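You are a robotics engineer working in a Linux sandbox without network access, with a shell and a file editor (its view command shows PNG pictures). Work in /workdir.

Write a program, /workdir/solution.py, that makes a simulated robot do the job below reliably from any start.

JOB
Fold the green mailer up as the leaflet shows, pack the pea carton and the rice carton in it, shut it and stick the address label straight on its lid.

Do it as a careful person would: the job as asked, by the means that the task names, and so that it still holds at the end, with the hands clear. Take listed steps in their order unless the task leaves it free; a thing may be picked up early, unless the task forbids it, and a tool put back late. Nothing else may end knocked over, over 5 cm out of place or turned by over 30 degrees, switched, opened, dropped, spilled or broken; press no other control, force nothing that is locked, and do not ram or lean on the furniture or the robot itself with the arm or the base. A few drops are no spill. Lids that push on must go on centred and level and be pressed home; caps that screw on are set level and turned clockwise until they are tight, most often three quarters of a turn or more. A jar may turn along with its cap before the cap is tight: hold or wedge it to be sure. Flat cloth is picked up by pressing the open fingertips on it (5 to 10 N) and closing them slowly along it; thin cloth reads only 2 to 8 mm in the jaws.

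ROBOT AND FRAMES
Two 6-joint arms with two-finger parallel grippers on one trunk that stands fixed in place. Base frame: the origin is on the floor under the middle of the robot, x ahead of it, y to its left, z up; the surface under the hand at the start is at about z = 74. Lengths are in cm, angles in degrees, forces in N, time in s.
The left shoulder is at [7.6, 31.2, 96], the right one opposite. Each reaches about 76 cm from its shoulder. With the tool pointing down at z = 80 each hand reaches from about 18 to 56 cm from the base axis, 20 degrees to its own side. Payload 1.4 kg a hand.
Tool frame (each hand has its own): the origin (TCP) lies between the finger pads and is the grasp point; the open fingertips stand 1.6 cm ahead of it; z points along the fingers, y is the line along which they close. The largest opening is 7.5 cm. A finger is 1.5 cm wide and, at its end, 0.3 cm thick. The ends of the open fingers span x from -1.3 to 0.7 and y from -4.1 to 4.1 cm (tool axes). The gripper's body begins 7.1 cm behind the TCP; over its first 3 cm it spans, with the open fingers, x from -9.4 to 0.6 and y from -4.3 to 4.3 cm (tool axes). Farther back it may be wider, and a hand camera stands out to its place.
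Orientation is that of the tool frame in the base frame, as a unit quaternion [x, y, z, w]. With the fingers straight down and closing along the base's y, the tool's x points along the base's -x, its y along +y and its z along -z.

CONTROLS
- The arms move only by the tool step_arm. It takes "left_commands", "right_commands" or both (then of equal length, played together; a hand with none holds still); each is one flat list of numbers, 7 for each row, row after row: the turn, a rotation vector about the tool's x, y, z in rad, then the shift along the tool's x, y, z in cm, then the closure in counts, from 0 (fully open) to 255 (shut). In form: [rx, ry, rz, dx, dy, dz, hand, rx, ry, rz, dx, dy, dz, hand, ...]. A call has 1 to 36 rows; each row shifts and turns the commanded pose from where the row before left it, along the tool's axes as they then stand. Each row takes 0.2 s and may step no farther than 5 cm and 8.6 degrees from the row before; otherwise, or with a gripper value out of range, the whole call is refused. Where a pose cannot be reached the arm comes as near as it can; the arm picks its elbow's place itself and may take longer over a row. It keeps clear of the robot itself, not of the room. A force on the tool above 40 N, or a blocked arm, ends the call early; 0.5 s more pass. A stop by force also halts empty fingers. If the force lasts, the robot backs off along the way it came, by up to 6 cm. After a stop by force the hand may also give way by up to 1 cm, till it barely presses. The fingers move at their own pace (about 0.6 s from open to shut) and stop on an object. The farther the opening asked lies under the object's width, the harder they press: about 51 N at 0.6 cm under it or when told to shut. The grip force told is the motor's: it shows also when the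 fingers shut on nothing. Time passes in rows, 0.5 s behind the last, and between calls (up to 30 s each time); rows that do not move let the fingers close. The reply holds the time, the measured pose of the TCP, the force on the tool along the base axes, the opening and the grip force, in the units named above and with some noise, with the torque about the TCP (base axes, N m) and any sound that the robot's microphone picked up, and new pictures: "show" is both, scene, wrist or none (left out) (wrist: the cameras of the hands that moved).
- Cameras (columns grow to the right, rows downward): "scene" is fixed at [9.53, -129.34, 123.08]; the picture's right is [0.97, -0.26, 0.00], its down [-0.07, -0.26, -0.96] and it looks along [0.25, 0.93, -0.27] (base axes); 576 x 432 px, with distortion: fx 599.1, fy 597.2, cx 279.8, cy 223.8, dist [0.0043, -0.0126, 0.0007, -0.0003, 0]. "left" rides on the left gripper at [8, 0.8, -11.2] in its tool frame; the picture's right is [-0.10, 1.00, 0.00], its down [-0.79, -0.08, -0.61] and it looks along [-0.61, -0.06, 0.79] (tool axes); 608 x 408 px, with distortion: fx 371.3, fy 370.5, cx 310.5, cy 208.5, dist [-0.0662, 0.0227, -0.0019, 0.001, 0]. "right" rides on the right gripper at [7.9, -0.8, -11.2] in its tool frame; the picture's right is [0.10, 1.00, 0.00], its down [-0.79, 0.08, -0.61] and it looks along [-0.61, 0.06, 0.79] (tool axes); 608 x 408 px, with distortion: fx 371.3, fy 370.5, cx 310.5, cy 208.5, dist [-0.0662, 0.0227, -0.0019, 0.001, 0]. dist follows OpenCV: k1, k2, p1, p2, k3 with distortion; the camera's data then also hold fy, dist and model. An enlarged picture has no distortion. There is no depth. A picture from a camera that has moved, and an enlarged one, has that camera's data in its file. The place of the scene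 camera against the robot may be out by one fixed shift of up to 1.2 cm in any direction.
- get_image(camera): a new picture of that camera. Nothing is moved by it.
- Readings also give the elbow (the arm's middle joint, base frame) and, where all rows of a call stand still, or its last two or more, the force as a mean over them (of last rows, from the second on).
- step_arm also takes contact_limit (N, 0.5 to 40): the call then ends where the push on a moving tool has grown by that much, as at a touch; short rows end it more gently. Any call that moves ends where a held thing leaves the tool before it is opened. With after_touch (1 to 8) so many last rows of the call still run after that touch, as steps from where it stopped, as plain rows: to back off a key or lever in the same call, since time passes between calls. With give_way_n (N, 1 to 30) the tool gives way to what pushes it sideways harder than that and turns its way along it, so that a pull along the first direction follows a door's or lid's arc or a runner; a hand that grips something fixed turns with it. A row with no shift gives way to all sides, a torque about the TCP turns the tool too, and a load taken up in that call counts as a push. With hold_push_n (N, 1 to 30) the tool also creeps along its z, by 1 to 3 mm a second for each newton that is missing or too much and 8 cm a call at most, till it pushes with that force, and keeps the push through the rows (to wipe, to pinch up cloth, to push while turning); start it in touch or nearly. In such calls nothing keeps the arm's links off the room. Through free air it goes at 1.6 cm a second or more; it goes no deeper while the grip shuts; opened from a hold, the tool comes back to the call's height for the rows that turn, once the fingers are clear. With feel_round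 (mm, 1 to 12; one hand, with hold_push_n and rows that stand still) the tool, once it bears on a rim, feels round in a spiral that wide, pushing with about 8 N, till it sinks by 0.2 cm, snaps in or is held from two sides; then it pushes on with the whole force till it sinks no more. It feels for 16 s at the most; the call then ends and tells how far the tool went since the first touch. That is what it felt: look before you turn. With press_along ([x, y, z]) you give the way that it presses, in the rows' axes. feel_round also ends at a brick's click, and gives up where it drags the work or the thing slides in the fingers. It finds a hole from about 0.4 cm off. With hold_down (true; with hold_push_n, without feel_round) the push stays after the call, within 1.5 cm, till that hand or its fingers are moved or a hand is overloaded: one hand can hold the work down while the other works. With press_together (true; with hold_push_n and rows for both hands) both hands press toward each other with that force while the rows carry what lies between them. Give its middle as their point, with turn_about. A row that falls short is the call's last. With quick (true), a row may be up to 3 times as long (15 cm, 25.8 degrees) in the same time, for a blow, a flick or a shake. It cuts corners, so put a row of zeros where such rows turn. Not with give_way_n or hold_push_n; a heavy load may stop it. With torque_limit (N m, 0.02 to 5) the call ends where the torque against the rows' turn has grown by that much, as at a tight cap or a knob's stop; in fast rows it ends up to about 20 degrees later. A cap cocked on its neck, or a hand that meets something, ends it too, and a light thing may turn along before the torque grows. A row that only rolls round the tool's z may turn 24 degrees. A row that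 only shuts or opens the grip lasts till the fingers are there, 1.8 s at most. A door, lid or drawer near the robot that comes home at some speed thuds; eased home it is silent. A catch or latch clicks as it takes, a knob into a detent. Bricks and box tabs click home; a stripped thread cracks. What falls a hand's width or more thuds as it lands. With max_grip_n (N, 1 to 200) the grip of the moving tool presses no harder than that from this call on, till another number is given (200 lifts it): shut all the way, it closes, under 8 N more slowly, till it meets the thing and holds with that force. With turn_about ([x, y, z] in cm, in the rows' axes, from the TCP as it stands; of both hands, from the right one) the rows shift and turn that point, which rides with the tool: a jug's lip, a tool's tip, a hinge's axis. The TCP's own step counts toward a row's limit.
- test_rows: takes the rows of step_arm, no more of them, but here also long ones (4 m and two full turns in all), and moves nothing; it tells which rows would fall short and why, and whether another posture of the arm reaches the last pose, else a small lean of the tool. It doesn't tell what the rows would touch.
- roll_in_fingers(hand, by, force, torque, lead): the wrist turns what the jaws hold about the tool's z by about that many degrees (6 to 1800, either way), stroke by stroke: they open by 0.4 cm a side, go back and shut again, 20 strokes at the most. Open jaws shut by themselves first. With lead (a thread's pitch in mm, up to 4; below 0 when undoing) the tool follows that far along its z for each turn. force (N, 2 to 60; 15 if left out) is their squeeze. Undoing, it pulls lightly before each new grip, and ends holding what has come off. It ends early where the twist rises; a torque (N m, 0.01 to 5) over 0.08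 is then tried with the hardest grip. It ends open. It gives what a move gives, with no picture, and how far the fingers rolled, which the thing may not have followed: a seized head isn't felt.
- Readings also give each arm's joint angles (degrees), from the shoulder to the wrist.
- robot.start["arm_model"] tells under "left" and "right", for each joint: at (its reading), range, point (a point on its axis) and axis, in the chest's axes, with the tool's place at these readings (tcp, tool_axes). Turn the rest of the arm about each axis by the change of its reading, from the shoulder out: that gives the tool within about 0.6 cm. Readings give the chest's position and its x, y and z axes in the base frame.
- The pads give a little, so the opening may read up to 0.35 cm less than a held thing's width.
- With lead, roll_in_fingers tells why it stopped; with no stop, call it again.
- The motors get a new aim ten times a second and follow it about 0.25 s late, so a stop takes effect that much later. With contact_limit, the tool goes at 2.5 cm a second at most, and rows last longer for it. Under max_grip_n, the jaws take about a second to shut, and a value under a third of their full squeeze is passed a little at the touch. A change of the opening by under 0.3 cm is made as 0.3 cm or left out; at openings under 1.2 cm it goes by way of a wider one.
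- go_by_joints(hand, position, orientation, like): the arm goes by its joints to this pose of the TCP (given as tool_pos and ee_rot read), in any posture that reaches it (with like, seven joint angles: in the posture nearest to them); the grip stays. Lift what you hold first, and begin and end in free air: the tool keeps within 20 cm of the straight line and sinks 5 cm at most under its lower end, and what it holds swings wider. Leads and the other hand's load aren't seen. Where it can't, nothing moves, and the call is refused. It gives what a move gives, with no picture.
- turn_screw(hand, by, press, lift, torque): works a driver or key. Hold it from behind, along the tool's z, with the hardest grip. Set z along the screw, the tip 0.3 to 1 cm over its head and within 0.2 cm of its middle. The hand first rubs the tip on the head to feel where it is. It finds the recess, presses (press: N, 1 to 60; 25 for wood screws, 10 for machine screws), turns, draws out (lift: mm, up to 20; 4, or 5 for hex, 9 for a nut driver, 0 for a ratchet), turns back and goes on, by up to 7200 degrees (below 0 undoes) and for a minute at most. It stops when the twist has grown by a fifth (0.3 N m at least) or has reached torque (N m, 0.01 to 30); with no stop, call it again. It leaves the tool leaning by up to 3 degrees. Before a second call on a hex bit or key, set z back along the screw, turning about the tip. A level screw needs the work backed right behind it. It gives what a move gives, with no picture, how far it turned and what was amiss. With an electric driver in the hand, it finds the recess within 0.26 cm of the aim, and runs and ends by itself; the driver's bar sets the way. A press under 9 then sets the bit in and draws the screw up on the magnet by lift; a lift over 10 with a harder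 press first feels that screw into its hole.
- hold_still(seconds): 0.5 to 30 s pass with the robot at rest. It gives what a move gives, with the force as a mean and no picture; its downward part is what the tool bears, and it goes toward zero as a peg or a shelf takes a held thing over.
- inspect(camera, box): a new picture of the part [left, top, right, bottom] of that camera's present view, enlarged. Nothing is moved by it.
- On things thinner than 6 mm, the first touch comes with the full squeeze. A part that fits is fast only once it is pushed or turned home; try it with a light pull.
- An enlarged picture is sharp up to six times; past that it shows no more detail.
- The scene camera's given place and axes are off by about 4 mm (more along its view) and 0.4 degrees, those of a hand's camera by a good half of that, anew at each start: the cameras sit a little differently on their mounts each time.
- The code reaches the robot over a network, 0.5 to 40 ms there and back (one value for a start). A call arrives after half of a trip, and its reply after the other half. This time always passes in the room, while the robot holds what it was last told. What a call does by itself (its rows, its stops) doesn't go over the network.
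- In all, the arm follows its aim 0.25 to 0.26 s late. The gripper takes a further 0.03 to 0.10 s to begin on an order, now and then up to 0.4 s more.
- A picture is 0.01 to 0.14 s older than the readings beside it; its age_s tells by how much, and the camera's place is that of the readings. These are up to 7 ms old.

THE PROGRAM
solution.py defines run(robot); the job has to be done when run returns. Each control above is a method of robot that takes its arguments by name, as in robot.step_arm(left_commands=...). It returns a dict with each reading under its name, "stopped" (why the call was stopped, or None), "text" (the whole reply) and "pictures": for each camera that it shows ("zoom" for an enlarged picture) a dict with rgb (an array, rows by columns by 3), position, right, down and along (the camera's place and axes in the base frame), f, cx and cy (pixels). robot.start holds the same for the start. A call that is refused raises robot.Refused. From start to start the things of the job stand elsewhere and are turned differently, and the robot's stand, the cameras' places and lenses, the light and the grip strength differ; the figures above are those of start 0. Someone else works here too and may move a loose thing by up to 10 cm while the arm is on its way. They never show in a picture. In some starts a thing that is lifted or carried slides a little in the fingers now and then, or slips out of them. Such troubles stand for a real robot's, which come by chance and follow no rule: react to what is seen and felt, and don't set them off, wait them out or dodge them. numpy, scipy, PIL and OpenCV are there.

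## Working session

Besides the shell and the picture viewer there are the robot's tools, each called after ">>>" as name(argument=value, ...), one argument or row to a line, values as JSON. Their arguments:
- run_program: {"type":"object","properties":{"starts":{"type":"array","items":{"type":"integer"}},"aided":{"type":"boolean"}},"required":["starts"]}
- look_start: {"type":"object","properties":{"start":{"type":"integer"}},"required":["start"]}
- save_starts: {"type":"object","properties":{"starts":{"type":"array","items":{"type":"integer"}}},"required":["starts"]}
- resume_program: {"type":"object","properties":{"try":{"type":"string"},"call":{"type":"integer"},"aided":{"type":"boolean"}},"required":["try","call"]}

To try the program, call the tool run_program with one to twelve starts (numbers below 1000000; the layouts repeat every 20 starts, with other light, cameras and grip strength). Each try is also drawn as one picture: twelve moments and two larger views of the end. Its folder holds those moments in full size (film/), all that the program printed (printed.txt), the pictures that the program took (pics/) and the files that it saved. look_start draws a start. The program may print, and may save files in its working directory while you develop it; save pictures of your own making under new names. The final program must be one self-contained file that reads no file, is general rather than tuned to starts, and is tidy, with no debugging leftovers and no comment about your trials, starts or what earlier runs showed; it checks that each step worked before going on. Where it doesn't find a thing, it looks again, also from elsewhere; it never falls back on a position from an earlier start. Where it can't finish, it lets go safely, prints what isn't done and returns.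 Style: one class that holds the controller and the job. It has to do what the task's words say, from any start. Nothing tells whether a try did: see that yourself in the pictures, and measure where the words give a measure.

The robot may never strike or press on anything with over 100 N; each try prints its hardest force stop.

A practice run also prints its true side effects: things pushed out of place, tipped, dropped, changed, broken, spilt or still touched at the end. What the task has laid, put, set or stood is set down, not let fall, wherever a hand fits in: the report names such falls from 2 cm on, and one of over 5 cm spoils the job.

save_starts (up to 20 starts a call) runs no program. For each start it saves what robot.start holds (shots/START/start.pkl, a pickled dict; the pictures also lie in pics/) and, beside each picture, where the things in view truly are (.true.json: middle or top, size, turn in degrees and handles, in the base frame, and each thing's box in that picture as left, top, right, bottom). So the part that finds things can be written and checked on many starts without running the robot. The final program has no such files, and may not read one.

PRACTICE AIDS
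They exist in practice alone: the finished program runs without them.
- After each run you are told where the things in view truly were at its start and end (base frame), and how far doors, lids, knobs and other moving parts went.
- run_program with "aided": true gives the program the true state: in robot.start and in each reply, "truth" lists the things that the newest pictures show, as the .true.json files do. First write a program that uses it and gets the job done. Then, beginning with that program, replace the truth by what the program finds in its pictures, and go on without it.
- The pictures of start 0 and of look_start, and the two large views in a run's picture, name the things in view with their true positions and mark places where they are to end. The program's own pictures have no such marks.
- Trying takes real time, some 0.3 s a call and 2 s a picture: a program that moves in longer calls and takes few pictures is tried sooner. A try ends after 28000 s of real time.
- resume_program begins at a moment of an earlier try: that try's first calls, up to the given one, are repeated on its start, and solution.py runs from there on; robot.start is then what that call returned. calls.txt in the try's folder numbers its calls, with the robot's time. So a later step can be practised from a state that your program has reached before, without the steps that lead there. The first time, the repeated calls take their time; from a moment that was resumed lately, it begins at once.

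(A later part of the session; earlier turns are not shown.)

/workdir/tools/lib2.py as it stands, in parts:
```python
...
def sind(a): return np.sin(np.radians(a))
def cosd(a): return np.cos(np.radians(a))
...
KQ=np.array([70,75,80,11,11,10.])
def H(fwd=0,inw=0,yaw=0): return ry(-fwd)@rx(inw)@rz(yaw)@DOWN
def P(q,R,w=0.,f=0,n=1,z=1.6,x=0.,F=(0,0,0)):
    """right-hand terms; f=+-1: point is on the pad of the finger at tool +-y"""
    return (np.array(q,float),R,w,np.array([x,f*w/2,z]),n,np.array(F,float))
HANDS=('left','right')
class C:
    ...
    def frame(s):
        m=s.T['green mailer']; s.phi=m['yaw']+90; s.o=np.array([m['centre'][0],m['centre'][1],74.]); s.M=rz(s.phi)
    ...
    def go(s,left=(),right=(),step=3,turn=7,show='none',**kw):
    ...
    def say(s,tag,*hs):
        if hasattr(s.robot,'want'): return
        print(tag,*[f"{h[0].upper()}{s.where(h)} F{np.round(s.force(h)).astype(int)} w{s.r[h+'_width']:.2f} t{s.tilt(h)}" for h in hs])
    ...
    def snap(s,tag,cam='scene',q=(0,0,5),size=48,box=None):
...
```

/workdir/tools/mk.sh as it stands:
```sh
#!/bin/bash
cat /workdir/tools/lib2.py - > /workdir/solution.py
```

>>> run_program(
  starts=[9,3],
  aided=true,
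)

```text
start 9: the program crashed; ended at 0 s after 1 calls; force stops 0; side effects: none; picture: runs/024_start9/film.png
truly, at the start (base frame, cm): green mailer middle [36.7, -9.1, 74.1], turned -88.0 degrees; pea carton middle [38.0, 37.3, 76.3], turned 162.0 degrees; green mailer inside top [37.1, -9.1, 74.3], turned -88.0 degrees; rice carton middle [34.1, 27.0, 76.3], turned 155.0 degrees; address label middle [34.0, -52.8, 82.4], turned -65.0 degrees; green mailer left inner wall middle [36.0, 9.8, 74.1], turned to 0.0 degrees (shut 90.0, open 0.0); green mailer left wall top middle [36.1, 6.9, 74.1], turned to 0.0 degrees (shut 90.0, open 0.0); green mailer left front ear middle [27.6, 3.3, 74.1], turned to -0.0 degrees (shut 90.0, open 0.0); green mailer left outer wall middle [36.2, 3.9, 74.1], turned to 0.0 degrees (shut 90.0, open 0.0); green mailer front wall middle [27.9, -9.4, 74.1], turned to 0.0 degrees (shut 90.0, open 0.0); green mailer right front ear middle [28.4, -22.1, 74.1], turned to -0.0 degrees (shut 90.0, open 0.0); green mailer left back ear middle [44.9, 3.9, 74.1], turned to 0.0 degrees (shut 90.0, open 0.0); green mailer right outer wall middle [37.1, -22.1, 74.1], turned to 0.0 degrees (shut 90.0, open 0.0); green mailer right wall top middle [37.2, -25.1, 74.1], turned to 0.0 degrees (shut 90.0, open 0.0); parcel goods board middle [36.1, 32.2, 75.9], turned 159.0 degrees; green mailer right inner wall middle [37.3, -28.0, 74.1], turned to 0.0 degrees (shut 90.0, open 0.0)
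truly, at the end (base frame, cm): green mailer middle [36.7, -9.1, 74.1], turned -88.0 degrees; pea carton middle [38.0, 37.3, 76.3], turned 162.0 degrees; green mailer inside top [37.1, -9.1, 74.3], turned -88.0 degrees; rice carton middle [34.1, 27.0, 76.3], turned 155.0 degrees; address label middle [34.0, -52.8, 82.4], turned -65.0 degrees; green mailer left inner wall middle [36.0, 9.8, 74.1], turned to 0.0 degrees (shut 90.0, open 0.0); green mailer left wall top middle [36.1, 6.9, 74.1], turned to 0.0 degrees (shut 90.0, open 0.0); green mailer left front ear middle [27.6, 3.3, 74.1], turned to -0.0 degrees (shut 90.0, open 0.0); green mailer left outer wall middle [36.2, 3.9, 74.1], turned to 0.0 degrees (shut 90.0, open 0.0); green mailer front wall middle [27.9, -9.4, 74.1], turned to 0.0 degrees (shut 90.0, open 0.0); green mailer right front ear middle [28.4, -22.1, 74.1], turned to -0.0 degrees (shut 90.0, open 0.0); green mailer left back ear middle [44.9, 3.9, 74.1], turned to 0.0 degrees (shut 90.0, open 0.0); green mailer right outer wall middle [37.1, -22.1, 74.1], turned to 0.0 degrees (shut 90.0, open 0.0); green mailer right wall top middle [37.2, -25.1, 74.1], turned to 0.0 degrees (shut 90.0, open 0.0); parcel goods board middle [36.1, 32.2, 75.9], turned 159.0 degrees; green mailer right inner wall middle [37.3, -28.0, 74.1], turned to 0.0 degrees (shut 90.0, open 0.0)
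truly, parts that move: green mailer left inner wall turns from 90 (shut) to 0 (open) degrees: 0 at the start, 0 to 0 on the way, 0 at the end; green mailer left wall top turns from 90 (shut) to 0 (open) degrees: 0 at the start, 0 to 0 on the way, 0 at the end; green mailer left front ear turns from 90 (shut) to 0 (open) degrees: -0 at the start, -0 to -0 on the way, -0 at the end; green mailer left outer wall turns from 90 (shut) to 0 (open) degrees: 0 at the start, 0 to 0 on the way, 0 at the end; green mailer front wall turns from 90 (shut) to 0 (open) degrees: 0 at the start, 0 to 0 on the way, 0 at the end; green mailer right front ear turns from 90 (shut) to 0 (open) degrees: -0 at the start, -0 to -0 on the way, -0 at the end; green mailer left back ear turns from 90 (shut) to 0 (open) degrees: 0 at the start, 0 to 0 on the way, 0 at the end; green mailer right outer wall turns from 90 (shut) to 0 (open) degrees: 0 at the start, 0 to 0 on the way, 0 at the end
Traceback (most recent call last):
  File "solution.py", line 133, in run
    c.go(left=[P(hq+(0,-5,12),RL),P(hq+(0,0,2),RL)],right=[P((-13,v-6,14),RR(0),3,1),P((-13,v,3),RR(t0),3,1)])
    ~~~~^^^^^^^^^^^^^^^^^^^^^^^^^^^^^^^^^^^^^^^^^^^^^^^^^^^^^^^^^^^^^^^^^^^^^^^^^^^^^^^^^^^^^^^^^^^^^^^^^^^^^^
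  File "solution.py", line 74, in go
    ways={h:[s.world(h,w) for w in v] for h,v in (('left',left),('right',right)) if v}
             ~~~~~~~^^^^^
  File "solution.py", line 69, in world
    if hasattr(s.robot,'want'): s.robot.want[h]=j
                                ~~~~~~~~~~~~^^^
TypeError: 'function' object does not support item assignment

start 3: the program crashed; ended at 0 s after 1 calls; force stops 0; side effects: none; picture: runs/024_start3/film.png
truly, at the start (base frame, cm): green mailer middle [42.6, -6.7, 74.1], turned -88.0 degrees; pea carton middle [46.2, 39.7, 76.3], turned -172.0 degrees; green mailer inside top [43.0, -6.6, 74.3], turned -88.0 degrees; rice carton middle [47.1, 28.8, 76.3], turned -179.0 degrees; address label middle [44.4, -45.5, 82.4], turned -83.0 degrees; green mailer right front ear middle [34.4, -19.7, 74.1], turned to -0.0 degrees (shut 90.0, open 0.0); green mailer right outer wall middle [43.1, -19.7, 74.1], turned to 0.0 degrees (shut 90.0, open 0.0); green mailer right wall top middle [43.2, -22.6, 74.1], turned to 0.0 degrees (shut 90.0, open 0.0); green mailer right inner wall middle [43.3, -25.6, 74.1], turned to 0.0 degrees (shut 90.0, open 0.0); green mailer front wall middle [33.8, -7.0, 74.1], turned to 0.0 degrees (shut 90.0, open 0.0); green mailer left front ear middle [33.4, 5.7, 74.1], turned to -0.0 degrees (shut 90.0, open 0.0); green mailer right back ear middle [51.7, -19.0, 74.1], turned to 0.0 degrees (shut 90.0, open 0.0); green mailer left inner wall middle [41.8, 12.2, 74.1], turned to 0.0 degrees (shut 90.0, open 0.0); green mailer left wall top middle [41.9, 9.3, 74.1], turned to 0.0 degrees (shut 90.0, open 0.0); green mailer left outer wall middle [42.1, 6.3, 74.1], turned to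 0.0 degrees (shut 90.0, open 0.0); green mailer back wall middle [51.4, -6.3, 74.1], turned to -0.0 degrees (shut 90.0, open 0.0)
truly, at the end (base frame, cm): green mailer middle [42.6, -6.7, 74.1], turned -88.0 degrees; pea carton middle [46.2, 39.7, 76.3], turned -172.0 degrees; green mailer inside top [43.0, -6.6, 74.3], turned -88.0 degrees; rice carton middle [47.1, 28.8, 76.3], turned -179.0 degrees; address label middle [44.4, -45.5, 82.4], turned -83.0 degrees; green mailer right front ear middle [34.4, -19.7, 74.1], turned to -0.0 degrees (shut 90.0, open 0.0); green mailer right outer wall middle [43.1, -19.7, 74.1], turned to 0.0 degrees (shut 90.0, open 0.0); green mailer right wall top middle [43.2, -22.6, 74.1], turned to 0.0 degrees (shut 90.0, open 0.0); green mailer right inner wall middle [43.3, -25.6, 74.1], turned to 0.0 degrees (shut 90.0, open 0.0); green mailer front wall middle [33.8, -7.0, 74.1], turned to 0.0 degrees (shut 90.0, open 0.0); green mailer left front ear middle [33.4, 5.7, 74.1], turned to -0.0 degrees (shut 90.0, open 0.0); green mailer right back ear middle [51.7, -19.0, 74.1], turned to 0.0 degrees (shut 90.0, open 0.0); green mailer left inner wall middle [41.8, 12.2, 74.1], turned to 0.0 degrees (shut 90.0, open 0.0); green mailer left wall top middle [41.9, 9.3, 74.1], turned to 0.0 degrees (shut 90.0, open 0.0); green mailer left outer wall middle [42.1, 6.3, 74.1], turned to 0.0 degrees (shut 90.0, open 0.0); green mailer back wall middle [51.4, -6.3, 74.1], turned to -0.0 degrees (shut 90.0, open 0.0)
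truly, parts that move: green mailer right front ear turns from 90 (shut) to 0 (open) degrees: -0 at the start, -0 to -0 on the way, -0 at the end; green mailer right outer wall turns from 90 (shut) to 0 (open) degrees: 0 at the start, 0 to 0 on the way, 0 at the end; green mailer right wall top turns from 90 (shut) to 0 (open) degrees: 0 at the start, 0 to 0 on the way, 0 at the end; green mailer right inner wall turns from 90 (shut) to 0 (open) degrees: 0 at the start, 0 to 0 on the way, 0 at the end; green mailer front wall turns from 90 (shut) to 0 (open) degrees: 0 at the start, 0 to 0 on the way, 0 at the end; green mailer left front ear turns from 90 (shut) to 0 (open) degrees: -0 at the start, -0 to -0 on the way, -0 at the end; green mailer right back ear turns from 90 (shut) to 0 (open) degrees: 0 at the start, 0 to 0 on the way, 0 at the end; green mailer left inner wall turns from 90 (shut) to 0 (open) degrees: 0 at the start, 0 to 0 on the way, 0 at the end
Traceback (most recent call last):
  File "solution.py", line 133, in run
    c.go(left=[P(hq+(0,-5,12),RL),P(hq+(0,0,2),RL)],right=[P((-13,v-6,14),RR(0),3,1),P((-13,v,3),RR(t0),3,1)])
    ~~~~^^^^^^^^^^^^^^^^^^^^^^^^^^^^^^^^^^^^^^^^^^^^^^^^^^^^^^^^^^^^^^^^^^^^^^^^^^^^^^^^^^^^^^^^^^^^^^^^^^^^^^
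  File "solution.py", line 74, in go
    ways={h:[s.world(h,w) for w in v] for h,v in (('left',left),('right',right)) if v}
             ~~~~~~~^^^^^
  File "solution.py", line 69, in world
    if hasattr(s.robot,'want'): s.robot.want[h]=j
                                ~~~~~~~~~~~~^^^
TypeError: 'function' object does not support item assignment
```

```bash
cd /workdir; sed -i "s/hasattr(s.robot,'want')/type(s.robot).__name__=='Dry'/" tools/lib2.py solution.py; sed -i "s/g=boxgap(S\[h\],np.array(\[50,0,69\]).*/pass/" tools/dry.py
```

```text
(no output)
```

>>> run_program(
  starts=[9],
  aided=true,
)

```text
start 9: the program ran to its end; ended at 14 s after 12 calls; force stops 0; side effects: parcel is still touched; picture: runs/025_start9/film.png
truly, at the start (base frame, cm): green mailer middle [36.7, -9.1, 74.1], turned -88.0 degrees; pea carton middle [38.0, 37.3, 76.3], turned 162.0 degrees; green mailer inside top [37.1, -9.1, 74.3], turned -88.0 degrees; rice carton middle [34.1, 27.0, 76.3], turned 155.0 degrees; address label middle [34.0, -52.8, 82.4], turned -65.0 degrees; green mailer left inner wall middle [36.0, 9.8, 74.1], turned to 0.0 degrees (shut 90.0, open 0.0); green mailer left wall top middle [36.1, 6.9, 74.1], turned to 0.0 degrees (shut 90.0, open 0.0); green mailer left front ear middle [27.6, 3.3, 74.1], turned to -0.0 degrees (shut 90.0, open 0.0); green mailer left outer wall middle [36.2, 3.9, 74.1], turned to 0.0 degrees (shut 90.0, open 0.0); green mailer front wall middle [27.9, -9.4, 74.1], turned to 0.0 degrees (shut 90.0, open 0.0); green mailer right front ear middle [28.4, -22.1, 74.1], turned to -0.0 degrees (shut 90.0, open 0.0); green mailer left back ear middle [44.9, 3.9, 74.1], turned to 0.0 degrees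 (shut 90.0, open 0.0); green mailer right outer wall middle [37.1, -22.1, 74.1], turned to 0.0 degrees (shut 90.0, open 0.0); green mailer right wall top middle [37.2, -25.1, 74.1], turned to 0.0 degrees (shut 90.0, open 0.0); parcel goods board middle [36.1, 32.2, 75.9], turned 159.0 degrees; green mailer right inner wall middle [37.3, -28.0, 74.1], turned to 0.0 degrees (shut 90.0, open 0.0)
truly, at the end (base frame, cm): green mailer middle [36.7, -9.1, 74.1], turned -88.0 degrees; pea carton middle [38.0, 37.3, 76.3], turned 162.0 degrees; green mailer inside top [37.1, -9.1, 74.3], turned -88.0 degrees; rice carton middle [34.1, 27.0, 76.3], turned 155.0 degrees; address label middle [34.0, -52.8, 82.4], turned -65.0 degrees; green mailer front wall middle [27.9, -9.4, 74.1], turned to 0.0 degrees (shut 90.0, open 0.0); green mailer back wall middle [45.5, -8.8, 74.2], turned to 0.0 degrees (shut 90.0, open 0.0); green mailer left outer wall middle [36.2, 3.9, 74.1], turned to 0.0 degrees (shut 90.0, open 0.0); green mailer right outer wall middle [37.1, -22.1, 74.2], turned to 0.0 degrees (shut 90.0, open 0.0); green mailer right front ear middle [28.4, -22.1, 74.2], turned to 0.0 degrees (shut 90.0, open 0.0); green mailer left front ear middle [27.6, 3.3, 74.2], turned to 0.0 degrees (shut 90.0, open 0.0); green mailer right wall top middle [37.2, -25.1, 74.2], turned to -0.0 degrees (shut 90.0, open 0.0); green mailer left wall top middle [36.1, 6.9, 74.2], turned to -0.0 degrees (shut 90.0, open 0.0); green mailer left back ear middle [44.9, 3.9, 74.2], turned to 0.0 degrees (shut 90.0, open 0.0); green mailer right back ear middle [45.8, -21.5, 74.2], turned to 0.0 degrees (shut 90.0, open 0.0); green mailer right inner wall middle [37.3, -28.0, 74.2], turned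 to -0.0 degrees (shut 90.0, open 0.0)
truly, parts that move: green mailer left inner wall turns from 90 (shut) to 0 (open) degrees: 0 at the start, 0 to 0 on the way, -0 at the end; green mailer left wall top turns from 90 (shut) to 0 (open) degrees: 0 at the start, 0 to 0 on the way, -0 at the end; green mailer left front ear turns from 90 (shut) to 0 (open) degrees: -0 at the start, -0 to -0 on the way, 0 at the end; green mailer left outer wall turns from 90 (shut) to 0 (open) degrees: 0 at the start, 0 to 0 on the way, 0 at the end; green mailer front wall turns from 90 (shut) to 0 (open) degrees: 0 at the start, 0 to 0 on the way, 0 at the end; green mailer right front ear turns from 90 (shut) to 0 (open) degrees: -0 at the start, -0 to -0 on the way, 0 at the end; green mailer left back ear turns from 90 (shut) to 0 (open) degrees: 0 at the start, 0 to 0 on the way, 0 at the end; green mailer right outer wall turns from 90 (shut) to 0 (open) degrees: 0 at the start, 0 to 0 on the way, 0 at the end
land L[-0.3 -1.6 -0.1] F[-1 -4 24] w0.00 t[ 5 34] R[-13.3  -7.1   0.1] F[-1 -1  6] w2.99 t[9 0]
   !! ['left hand out of reach, approached as far as the arm can: row 9 (row 9: the arm would meet the other arm; short by 0.9 cm and 2.0 degrees)']
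STOP None
push L[-0.7 -1.8 -0.2] F[ 5 -3 23] w0.00 t[ 3 34] R[-3.1 -4.   2.8] F[-4 -2  1] w2.99 t[28  4]
[5] push  | 36.7 -9.1 2.0 
 L[-0.7 -1.8 -0.2] F[ 6 -3 23] w0.00 t[ 3 34] R[-1.2 -3.7  5.4] F[-3 -2 -3] w2.99 t[33  4]
[7] lift  | 36.7 -9.1 2.0 
 L[-0.7 -1.8 -0.2] F[ 5 -3 22] w0.00 t[ 3 34] R[-2.1 -4.3  5.9] F[ 2  1 -2] w2.99 t[24  3]
[9] lift  | 36.7 -9.1 2.0 
 L[-0.7 -1.8 -0.2] F[ 5 -2 24] w0.00 t[ 3 34] R[-3.5 -5.5  6.3] F[-5 -3  0] w2.99 t[12  2]
[11] lift  | 36.7 -9.1 2.0 
[12] side  | 36.7 -9.1 2.0
```

View /workdir/runs/025_start9/sheet.png

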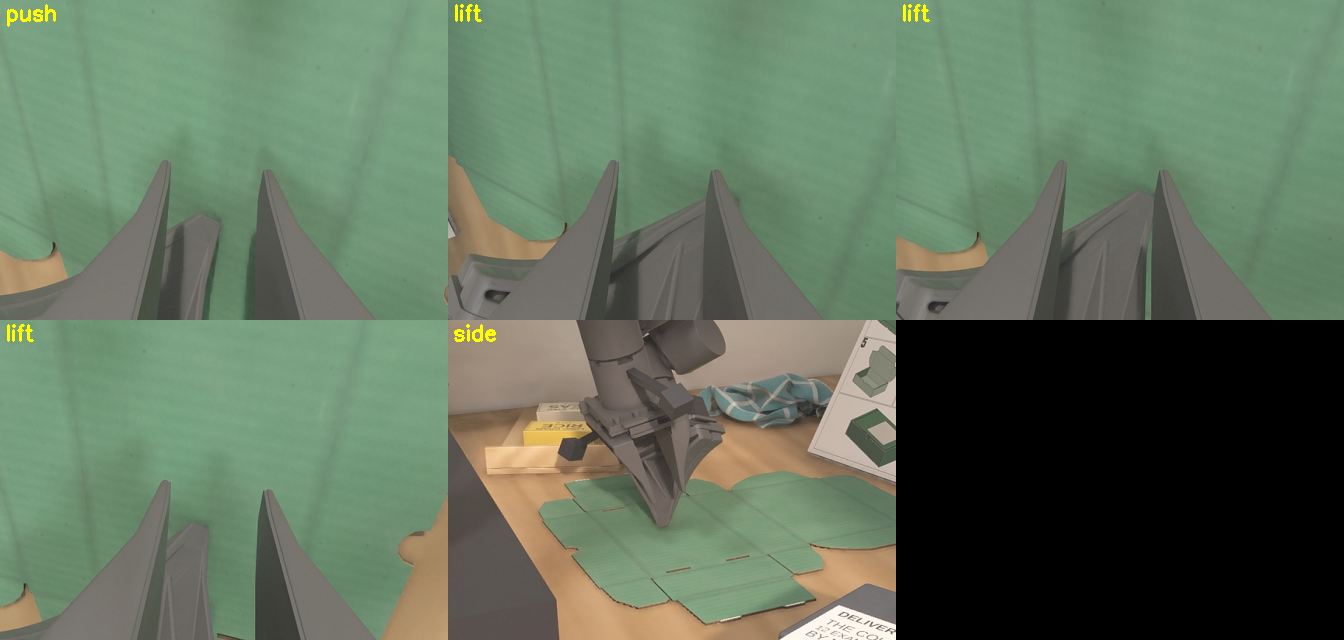

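```bash
cd /workdir; tools/mk.sh <<'EOF'
def run(robot):
    c=C(robot); B=(200,90,440,260); RR=lambda t:H(t,0,90)
    if c.o[0]<40:
        t0=8; RL=H(5,35,50); v=-7; hq=np.array((0,-1,0.3))
        c.go(left=[P(hq+(0,-5,12),RL),P(hq+(0,0,2),RL)],right=[P((-13,v-6,14),RR(0),3,1),P((-13,v,3),RR(t0),3,1)])
        c.go(left=[P(hq,RL,n=4),P(hq,RL,F=(0,0,-20),n=8)],right=[P((-12.5,v,0),RR(t0),3,1,n=4,F=(0,0,-1))]); c.say('land',*HANDS)
        c.go(right=[P((-11.45,v,0),RR(t0),3,1,n=8,F=(11,0,-4))]); c.say('push',*HANDS); c.snap('push','right',box=B)
        for th,t,F in ((3,8,(11,0,3)),(12,8,(11,0,7)),(30,5,(9,0,7)),(60,0,(5,0,4))):
            c.go(right=[P((-6.15-5.3*cosd(th),v,5.3*sind(th)),RR(t),3,1,n=3,F=F)]); c.say('',*HANDS); c.snap('lift','right',box=B)
    else:
        v=-4
        c.go(right=[P((-12.2,v,12),RR(0),7.5,1),P((-12.2,v,2),RR(5),7.5,1)])
        c.go(right=[P((-12.2,v,0),RR(3),7.5,1,n=4,F=(0,0,-2)),P((-8.4,v,0.1),RR(0),7.5,n=6,F=(0,0,-22))]); c.say('land','right'); print(c.r['right_ft_torque'])
        c.go(right=[P((-8.2,v,0.1),RR(0),3,n=7,F=(0,0,-22))],max_grip_n=14); c.say('squeeze','right'); print(c.r['right_ft_torque'],c.r['right_grasp_force']); c.snap('squeeze','right',box=B)
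        w=c.r['right_width']; q=(-11.45+w,v,0.3)
        c.go(right=[P(q,RR(-2),3,-w/3,n=3,F=(0,0,-25))],max_grip_n=14); c.say('2','right');print(c.r['right_ft_torque'],c.r['right_grasp_force'])
        c.go(right=[P(q,RR(-6),3,-w/3,n=3,F=(0,0,-25))],max_grip_n=26); c.say('6','right');print(c.r['right_ft_torque'],c.r['right_grasp_force']); c.snap('6','right',box=B)
        for b in (16,30):
            c.go(right=[P(q,RR(-b),3,-w/3,n=3,F=(0,0,-25))]); c.say(b,'right'); c.snap(str(b),'right',box=B)
EOF
```

```text
(no output)
```

>>> run_program(
  starts=[9,3],
  aided=true,
)

```text
start 9: the program ran to its end; ended at 14 s after 13 calls; force stops 1, the hardest at 40 N; side effects: parcel is still touched; picture: runs/026_start9/film.png
truly, at the start (base frame, cm): green mailer middle [36.7, -9.1, 74.1], turned -88.0 degrees; pea carton middle [38.0, 37.3, 76.3], turned 162.0 degrees; green mailer inside top [37.1, -9.1, 74.3], turned -88.0 degrees; rice carton middle [34.1, 27.0, 76.3], turned 155.0 degrees; address label middle [34.0, -52.8, 82.4], turned -65.0 degrees; green mailer left inner wall middle [36.0, 9.8, 74.1], turned to 0.0 degrees (shut 90.0, open 0.0); green mailer left wall top middle [36.1, 6.9, 74.1], turned to 0.0 degrees (shut 90.0, open 0.0); green mailer left front ear middle [27.6, 3.3, 74.1], turned to -0.0 degrees (shut 90.0, open 0.0); green mailer left outer wall middle [36.2, 3.9, 74.1], turned to 0.0 degrees (shut 90.0, open 0.0); green mailer front wall middle [27.9, -9.4, 74.1], turned to 0.0 degrees (shut 90.0, open 0.0); green mailer right front ear middle [28.4, -22.1, 74.1], turned to -0.0 degrees (shut 90.0, open 0.0); green mailer left back ear middle [44.9, 3.9, 74.1], turned to 0.0 degrees (shut 90.0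, open 0.0); green mailer right outer wall middle [37.1, -22.1, 74.1], turned to 0.0 degrees (shut 90.0, open 0.0); green mailer right wall top middle [37.2, -25.1, 74.1], turned to 0.0 degrees (shut 90.0, open 0.0); parcel goods board middle [36.1, 32.2, 75.9], turned 159.0 degrees; green mailer right inner wall middle [37.3, -28.0, 74.1], turned to 0.0 degrees (shut 90.0, open 0.0)
truly, at the end (base frame, cm): green mailer middle [37.3, -9.2, 74.1], turned -86.0 degrees; pea carton middle [38.0, 37.3, 76.3], turned 162.0 degrees; green mailer inside top [37.7, -9.1, 74.3], turned -86.0 degrees; rice carton middle [34.1, 27.0, 76.3], turned 155.0 degrees; address label middle [34.0, -52.8, 82.4], turned -65.0 degrees; green mailer front wall middle [28.6, -9.8, 74.1], turned to -0.0 degrees (shut 90.0, open 0.0); green mailer back wall middle [46.1, -8.6, 74.2], turned to 0.0 degrees (shut 90.0, open 0.0); green mailer right front ear middle [29.5, -22.4, 74.2], turned to 0.0 degrees (shut 90.0, open 0.0); green mailer left outer wall middle [36.4, 3.8, 74.2], turned to 0.5 degrees (shut 90.0, open 0.0); green mailer right outer wall middle [38.2, -22.1, 74.2], turned to 0.1 degrees (shut 90.0, open 0.0); green mailer left front ear middle [27.8, 2.9, 74.2], turned to 0.0 degrees (shut 90.0, open 0.0); green mailer right wall top middle [38.4, -25.1, 74.2], turned to -0.0 degrees (shut 90.0, open 0.0); green mailer left wall top middle [36.2, 6.8, 74.2], turned to -0.0 degrees (shut 90.0, open 0.0); green mailer left back ear middle [45.1, 4.1, 74.2], turned to 0.0 degrees (shut 90.0, open 0.0); green mailer right inner wall middle [38.6, -28.0, 74.2], turned to -0.0 degrees (shut 90.0, open 0.0); green mailer left inner wall middle [36.0, 9.7, 74.2], turned to -0.0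 degrees (shut 90.0, open 0.0)
truly, parts that move: green mailer left inner wall turns from 90 (shut) to 0 (open) degrees: 0 at the start, 0 to 0 on the way, -0 at the end; green mailer left wall top turns from 90 (shut) to 0 (open) degrees: 0 at the start, 0 to 0 on the way, -0 at the end; green mailer left front ear turns from 90 (shut) to 0 (open) degrees: -0 at the start, -0 to -0 on the way, 0 at the end; green mailer left outer wall turns from 90 (shut) to 0 (open) degrees: 0 at the start, 0 to 0.5 on the way, 0.5 at the end; green mailer front wall turns from 90 (shut) to 0 (open) degrees: 0 at the start, 0 to 0.2 on the way, -0 at the end; green mailer right front ear turns from 90 (shut) to 0 (open) degrees: -0 at the start, -0 to -0 on the way, 0 at the end; green mailer left back ear turns from 90 (shut) to 0 (open) degrees: 0 at the start, 0 to 0 on the way, 0 at the end; green mailer right outer wall turns from 90 (shut) to 0 (open) degrees: 0 at the start, 0 to 0.1 on the way, 0.1 at the end
land L[-0.3 -1.6 -0.1] F[-2 -4 24] w0.00 t[ 4 34] R[-12.8  -6.9   0.1] F[-1  0  4] w2.99 t[8 0]
STOP stopped in row 8 (left hand): the force on the tool passed its limit at 40 N (the readings are from after the stop); the commanded pose is now the measured one
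push L[-0.2 -1.2  0.4] F[0 0 1] w0.00 t[ 4 36] R[-11.1  -6.6   0.1] F[1 1 0] w2.99 t[9 0]
[5] push  | 37.1 -9.1 3.0 
 L[-0.  -1.2  0.4] F[ 1 -1  1] w0.00 t[ 5 35] R[-4.3 -4.5  2.5] F[-1  0 -1] w2.99 t[24  3]
[7] lift  | 37.3 -9.2 4.0 
 L[-0.  -1.2  0.4] F[ 0 -1  1] w0.00 t[ 5 35] R[-3.6 -4.5  3.9] F[ 1  0 -3] w2.99 t[25  3]
[9] lift  | 37.3 -9.2 4.0 
 L[-0.  -1.2  0.4] F[0 1 0] w0.00 t[ 5 35] R[-4.1 -5.3  4.7] F[ 0  0 -3] w2.99 t[20  2]
[11] lift  | 37.3 -9.2 4.0 
 L[-0.  -1.2  0.4] F[0 0 0] w0.00 t[ 5 35] R[-5.  -6.2  5.7] F[-5 -3  1] w2.99 t[9 1]
[13] lift  | 37.3 -9.2 4.0

start 3: the program ran to its end; ended at 13 s after 12 calls; force stops 1, the hardest at 40 N; side effects: parcel is still touched; picture: runs/026_start3/film.png
truly, at the start (base frame, cm): green mailer middle [42.6, -6.7, 74.1], turned -88.0 degrees; pea carton middle [46.2, 39.7, 76.3], turned -172.0 degrees; green mailer inside top [43.0, -6.6, 74.3], turned -88.0 degrees; rice carton middle [47.1, 28.8, 76.3], turned -179.0 degrees; address label middle [44.4, -45.5, 82.4], turned -83.0 degrees; green mailer right front ear middle [34.4, -19.7, 74.1], turned to -0.0 degrees (shut 90.0, open 0.0); green mailer right outer wall middle [43.1, -19.7, 74.1], turned to 0.0 degrees (shut 90.0, open 0.0); green mailer right wall top middle [43.2, -22.6, 74.1], turned to 0.0 degrees (shut 90.0, open 0.0); green mailer right inner wall middle [43.3, -25.6, 74.1], turned to 0.0 degrees (shut 90.0, open 0.0); green mailer front wall middle [33.8, -7.0, 74.1], turned to 0.0 degrees (shut 90.0, open 0.0); green mailer left front ear middle [33.4, 5.7, 74.1], turned to -0.0 degrees (shut 90.0, open 0.0); green mailer right back ear middle [51.7, -19.0, 74.1], turned to 0.0 degrees (shut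 90.0, open 0.0); green mailer left inner wall middle [41.8, 12.2, 74.1], turned to 0.0 degrees (shut 90.0, open 0.0); green mailer left wall top middle [41.9, 9.3, 74.1], turned to 0.0 degrees (shut 90.0, open 0.0); green mailer left outer wall middle [42.1, 6.3, 74.1], turned to 0.0 degrees (shut 90.0, open 0.0); green mailer back wall middle [51.4, -6.3, 74.1], turned to -0.0 degrees (shut 90.0, open 0.0)
truly, at the end (base frame, cm): green mailer middle [42.5, -6.6, 74.2], turned -88.0 degrees; pea carton middle [46.2, 39.7, 76.3], turned -172.0 degrees; green mailer inside top [42.9, -6.6, 74.3], turned -88.0 degrees; rice carton middle [47.1, 28.8, 76.3], turned -179.0 degrees; address label middle [44.4, -45.5, 82.4], turned -83.0 degrees; green mailer front wall middle [33.7, -7.0, 74.2], turned to 0.2 degrees (shut 90.0, open 0.0); green mailer right front ear middle [34.3, -19.6, 74.2], turned to 0.2 degrees (shut 90.0, open 0.0); green mailer right outer wall middle [43.0, -19.6, 74.2], turned to 0.2 degrees (shut 90.0, open 0.0); green mailer right wall top middle [43.1, -22.6, 74.2], turned to -0.0 degrees (shut 90.0, open 0.0); green mailer back wall middle [51.3, -6.3, 74.2], turned to -0.1 degrees (shut 90.0, open 0.0); green mailer right inner wall middle [43.2, -25.5, 74.2], turned to -0.0 degrees (shut 90.0, open 0.0); green mailer left front ear middle [33.3, 5.7, 74.2], turned to 0.0 degrees (shut 90.0, open 0.0); green mailer right back ear middle [51.7, -19.0, 74.2], turned to 0.0 degrees (shut 90.0, open 0.0); green mailer left outer wall middle [42.0, 6.4, 74.2], turned to 0.1 degrees (shut 90.0, open 0.0); green mailer left wall top middle [41.9, 9.4, 74.2], turned to -0.0 degrees (shut 90.0, open 0.0); green mailer left back ear middle [50.7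, 6.4, 74.2], turned to 0.0 degrees (shut 90.0, open 0.0)
truly, parts that move: green mailer right front ear turns from 90 (shut) to 0 (open) degrees: -0 at the start, -0 to 0.2 on the way, 0.2 at the end; green mailer right outer wall turns from 90 (shut) to 0 (open) degrees: 0 at the start, 0 to 0.2 on the way, 0.2 at the end; green mailer right wall top turns from 90 (shut) to 0 (open) degrees: 0 at the start, 0 to 0 on the way, -0 at the end; green mailer right inner wall turns from 90 (shut) to 0 (open) degrees: 0 at the start, 0 to 0 on the way, -0 at the end; green mailer front wall turns from 90 (shut) to 0 (open) degrees: 0 at the start, 0 to 8.1 on the way, 0.2 at the end; green mailer left front ear turns from 90 (shut) to 0 (open) degrees: -0 at the start, -0 to -0 on the way, 0 at the end; green mailer right back ear turns from 90 (shut) to 0 (open) degrees: 0 at the start, 0 to 0 on the way, 0 at the end; green mailer left inner wall turns from 90 (shut) to 0 (open) degrees: 0 at the start, 0 to 0 on the way, 0 at the end
land R[-8.8 -4.3  0. ] F[-4 -2 23] w7.47 t[ 0 -1]
[0.17, -0.87, 0.1]
STOP stopped in row 2 (right hand): the force on the tool passed its limit at 40 N (the readings are from after the stop); the commanded pose is now the measured one
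squeeze R[-8.6 -4.7  0.3] F[-1  1  0] w6.83 t[ 1 -3]
[-0.04, 0.01, 0.02] 0.0
[5] squeeze  | 42.6 -6.7 2.0 
2 R[-5.3 -4.5 -0.1] F[-3  0 28] w6.21 t[-3 -1]
[-0.05, -1.26, -0.05] 13.4
6 R[-5.4 -4.4  0. ] F[-3  0 26] w5.73 t[-7 -2]
[0.14, -1.1, 0.0] 16.3
[8] 6 fw=8 | 42.5 -6.7 2.0 
16 R[-4.6 -4.2 -0.3] F[ 3  1 24] w2.99 t[-16   0]
[10] 16  | 42.5 -6.6 2.0 
30 R[-4.6 -4.  -0.5] F[-1 -2 24] w2.97 t[-30   0]
[12] 30  | 42.5 -6.6 2.0
```

```bash
cd /workdir
tools/mk.sh <<'EOF'
def run(robot):
    c=C(robot); B=(160,40,480,280); RR=lambda t:H(t,0,90)
    RL=H(5,22,60); v=-4; hq=np.array((8.6,-1,0.3))
    c.go(left=[P(hq+(0,-5,12),RL),P(hq+(0,0,2),RL)],right=[P((-13,v-6,14),RR(0),3,1),P((-13,v,3),RR(10),3,1)])
    c.go(left=[P(hq,RL,n=3),P(hq,RL,F=(0,0,-12),n=5)],right=[P((-12.7,v,0),RR(10),3,1,n=4,F=(0,0,-1))]); c.say('land',*HANDS)
    def arc(b,t,ins,N,T,w=3,n=2):
        r=17.6-ins; return P((6.15-r*cosd(b),v,r*sind(b)),RR(t),w,1,n=n,F=(N*cosd(b)+T*sind(b),0,T*cosd(b)-N*sind(b)))
    c.go(right=[arc(0,10,0,7,-3,n=6)]); c.say('push',*HANDS); c.snap('push','right',box=B)
    c.go(right=[arc(2,10,0,7,2,n=3),arc(6,12,0,6,2),arc(12,18,0,5,2),arc(20,26,0.3,4,2)]); c.say('20',*HANDS); c.snap('20','right',box=B)
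    c.go(right=[arc(30,34,1.2,3,2),arc(40,40,2.4,1,2),arc(48,42,3,0,1.5)]); c.say('48',*HANDS); c.snap('48','right',box=B); c.snap('48')
    c.go(right=[arc(48,42,3,0,1,0,n=5)]); c.say('pinch',*HANDS)
    c.go(left=[P(hq+(2,-3,5),RL),P(hq+(2,-22,12),RL)])
    def two(b,f,F=2,n=2):
        return P((6.15-12.3*cosd(b)-2.3*cosd(b+f),v,12.3*sind(b)+2.3*sind(b+f)),RR(90-b-f),0,n=n,F=(0,0,-F))
    c.go(right=[two(b,0) for b in (60,75,90)]); c.say('90',*HANDS); c.snap('90')
    c.go(right=[two(b,0) for b in (75,60,45)]+[two(35,20,4),two(20,50,4),two(8,80,3),two(0,105,3)]); c.say('flat',*HANDS); c.snap('flat')
    c.go(right=[P((-5.5,v,2.5),RR(-15),4,n=4),P((-6.5,v,9),RR(0),4)]); c.snap('free')
EOF
python3 tools/dry.py 37,-9 42,-9 37,2 42,2 | grep -v '^--'
```

```text
== 37,-9
t 25
== 42,-9
  call 1: left ik -1.1 r17
  call 2: left ik -1.0 r0
  call 3: arms 2.8 fore-m5 r5
  call 4: arms 2.5 fore-m5 r2
  call 7: left ik -1.5 r4
t 25
== 37,2
t 25
== 42,2
  call 5: arms 2.6 fore-m5 r5
  call 6: arms 2.9 fore-m5 r0
  call 8: right joint -3.8 j4 r7; right ik -2.2 r8
  call 9: right joint -3.8 j4 r0
t 25
```

>>> run_program(
  starts=[9],
  aided=true,
)

```text
start 9: the program ran to its end; ended at 26 s after 18 calls; force stops 0; side effects: none; picture: runs/027_start9/film.png
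truly, at the start (base frame, cm): green mailer middle [36.7, -9.1, 74.1], turned -88.0 degrees; pea carton middle [38.0, 37.3, 76.3], turned 162.0 degrees; green mailer inside top [37.1, -9.1, 74.3], turned -88.0 degrees; rice carton middle [34.1, 27.0, 76.3], turned 155.0 degrees; address label middle [34.0, -52.8, 82.4], turned -65.0 degrees; green mailer left inner wall middle [36.0, 9.8, 74.1], turned to 0.0 degrees (shut 90.0, open 0.0); green mailer left wall top middle [36.1, 6.9, 74.1], turned to 0.0 degrees (shut 90.0, open 0.0); green mailer left front ear middle [27.6, 3.3, 74.1], turned to -0.0 degrees (shut 90.0, open 0.0); green mailer left outer wall middle [36.2, 3.9, 74.1], turned to 0.0 degrees (shut 90.0, open 0.0); green mailer front wall middle [27.9, -9.4, 74.1], turned to 0.0 degrees (shut 90.0, open 0.0); green mailer right front ear middle [28.4, -22.1, 74.1], turned to -0.0 degrees (shut 90.0, open 0.0); green mailer left back ear middle [44.9, 3.9, 74.1], turned to 0.0 degrees (shut 90.0, open 0.0); green mailer right outer wall middle [37.1, -22.1, 74.1], turned to 0.0 degrees (shut 90.0, open 0.0); green mailer right wall top middle [37.2, -25.1, 74.1], turned to 0.0 degrees (shut 90.0, open 0.0); parcel goods board middle [36.1, 32.2, 75.9], turned 159.0 degrees; green mailer right inner wall middle [37.3, -28.0, 74.1], turned to 0.0 degrees (shut 90.0, open 0.0)
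truly, at the end (base frame, cm): green mailer middle [36.8, -8.8, 74.1], turned -87.0 degrees; pea carton middle [38.0, 37.3, 76.3], turned 162.0 degrees; green mailer inside top [37.2, -8.7, 74.3], turned -87.0 degrees; rice carton middle [34.1, 27.0, 76.3], turned 155.0 degrees; address label middle [34.0, -52.8, 82.4], turned -65.0 degrees; green mailer front wall middle [28.1, -9.2, 74.2], turned to 0.6 degrees (shut 90.0, open 0.0); green mailer right front ear middle [28.8, -21.9, 74.2], turned to 0.0 degrees (shut 90.0, open 0.0); green mailer right outer wall middle [37.5, -21.7, 74.2], turned to 0.1 degrees (shut 90.0, open 0.0); green mailer left back ear middle [44.8, 4.4, 74.2], turned to 0.1 degrees (shut 90.0, open 0.0); green mailer right wall top middle [37.7, -24.7, 74.2], turned to -0.0 degrees (shut 90.0, open 0.0); green mailer left inner wall middle [35.8, 10.1, 74.2], turned to -0.0 degrees (shut 90.0, open 0.0); green mailer left wall top middle [36.0, 7.2, 74.2], turned to -0.0 degrees (shut 90.0, open 0.0); green mailer left lid wing middle [53.8, 3.3, 74.2], turned to 0.0 degrees (shut 90.0, open 0.0); green mailer back wall middle [45.6, -8.3, 74.2], turned to 0.0 degrees (shut 90.0, open 0.0); green mailer right inner wall middle [37.8, -27.6, 74.2], turned to -0.0 degrees (shut 90.0, open 0.0); green mailer left front ear middle [27.5, 3.5, 74.2], turned to 0.0 degrees (shut 90.0, open 0.0)
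truly, parts that move: green mailer left inner wall turns from 90 (shut) to 0 (open) degrees: 0 at the start, 0 to 0 on the way, -0 at the end; green mailer left wall top turns from 90 (shut) to 0 (open) degrees: 0 at the start, 0 to 0 on the way, -0 at the end; green mailer left front ear turns from 90 (shut) to 0 (open) degrees: -0 at the start, -0 to -0 on the way, 0 at the end; green mailer left outer wall turns from 90 (shut) to 0 (open) degrees: 0 at the start, 0 to 0.3 on the way, 0.1 at the end; green mailer front wall turns from 90 (shut) to 0 (open) degrees: 0 at the start, -0.1 to 0.6 on the way, 0.6 at the end; green mailer right front ear turns from 90 (shut) to 0 (open) degrees: -0 at the start, -0 to -0 on the way, 0 at the end; green mailer left back ear turns from 90 (shut) to 0 (open) degrees: 0 at the start, 0 to 0.1 on the way, 0.1 at the end; green mailer right outer wall turns from 90 (shut) to 0 (open) degrees: 0 at the start, 0 to 0.2 on the way, 0.1 at the end
land L[ 8.4 -1.3  0.3] F[-4 -5 14] w0.00 t[ 5 22] R[-12.9  -4.    0.2] F[-1  0  5] w2.99 t[10  0]
push L[ 8.5 -1.3  0.3] F[-2 -3 17] w0.00 t[ 5 22] R[-10.7  -3.7   0.2] F[-8 -2  2] w3.02 t[12  1]
[5] push  | 36.8 -9.2 2.0 
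20 L[ 8.6 -1.2  0.3] F[-1 -3 14] w0.00 t[ 5 22] R[-8.  -3.2  6.8] F[ 2  3 -2] w2.99 t[30  1]
[7] 20  | 37.0 -9.3 3.0 
48 L[ 8.6 -1.2  0.3] F[-2 -3 14] w0.00 t[ 5 22] R[-3.4 -4.1 10.8] F[-1 -2 -2] w2.99 t[43 -1]
[9] 48  | 37.0 -9.3 3.0 
[10] 48  | 37.0 -9.3 3.0 
pinch L[ 8.6 -1.2  0.3] F[-2 -2 14] w0.00 t[ 5 22] R[-3.2 -3.9 11.2] F[1 0 1] w0.00 t[43  0]
90 L[ 10.7 -23.1  11.6] F[4 1 0] w0.00 t[ 5 21] R[ 5.8 -4.1 14. ] F[-8 -4 -2] w0.00 t[-1 -1]
[14] 90  | 36.8 -8.8 3.0 
flat L[ 10.7 -23.1  11.6] F[4 1 0] w0.00 t[ 5 21] R[-5.6 -4.1  1.7] F[-4 -3  2] w0.00 t[-15   0]
[16] flat  | 36.8 -8.8 3.0 
[18] free  | 36.8 -8.8 3.0
```

View /workdir/runs/027_start9/sheet.png

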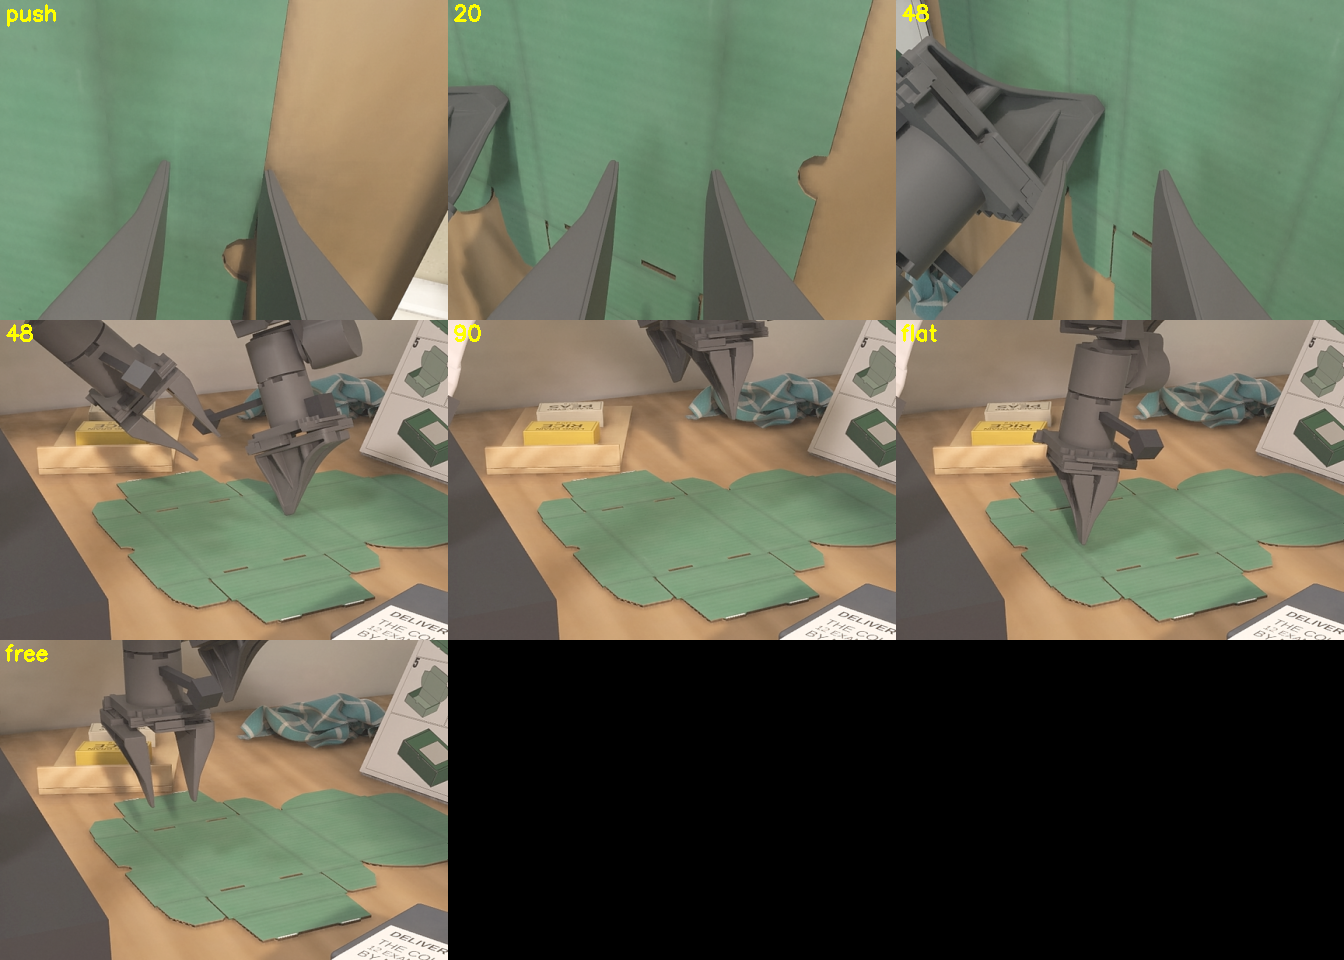

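```bash
cd /workdir; tools/mk.sh <<'EOF'
def run(robot):
    c=C(robot); B=(330,125,450,205); RR=lambda t,i=0:H(t,i,90)
    RL=H(5,22,60); v=-4; hq=np.array((8.6,-1,0.3))
    c.go(left=[P(hq+(0,-5,12),RL),P(hq+(0,0,2),RL)],right=[P((-13,v-6,14),RR(0),3,1),P((-13,v,3),RR(10),3,1)])
    c.go(left=[P(hq,RL,n=3),P(hq,RL,F=(0,0,-12),n=5)])
    for t,i,N in ((-8,0,4),(-3,0,4),(2,0,4),(7,0,4),(15,0,4),(-8,0,8),(-3,0,8),(2,0,8),(7,0,8),(0,8,5),(0,-8,5),(0,20,5)):
        R=RR(t,i); c.frame(); x=0.6*np.sign(i)
        c.go(right=[P((-12.8,v,2),R,4,1,x=x),P((-12.5,v,0),R,4,1,n=3,F=(0,0,-1),x=x),P((-11.45,v,0),R,4,1,n=4,F=(N+2,0,-3),x=x),P((-11.45,v,0),R,4,1,n=2,F=(N,0,-2),x=x)]); c.say(f'{t} {i} {N}','right')
        c.go(right=[P((-11.4,v,1.5),R,4,1,n=8,F=(N,0,1.5),x=x)]); c.say('     ','right'); c.snap(f'{t} {i} {N}','right',box=B); print('     z',c.T['green mailer front wall']['centre'][2])
        c.go(right=[P((-11.45,v,0.6),R,4,1,n=3,x=x),P((-12.8,v,1),R,4,1,x=x)])
EOF
```

```text
(no output)
```

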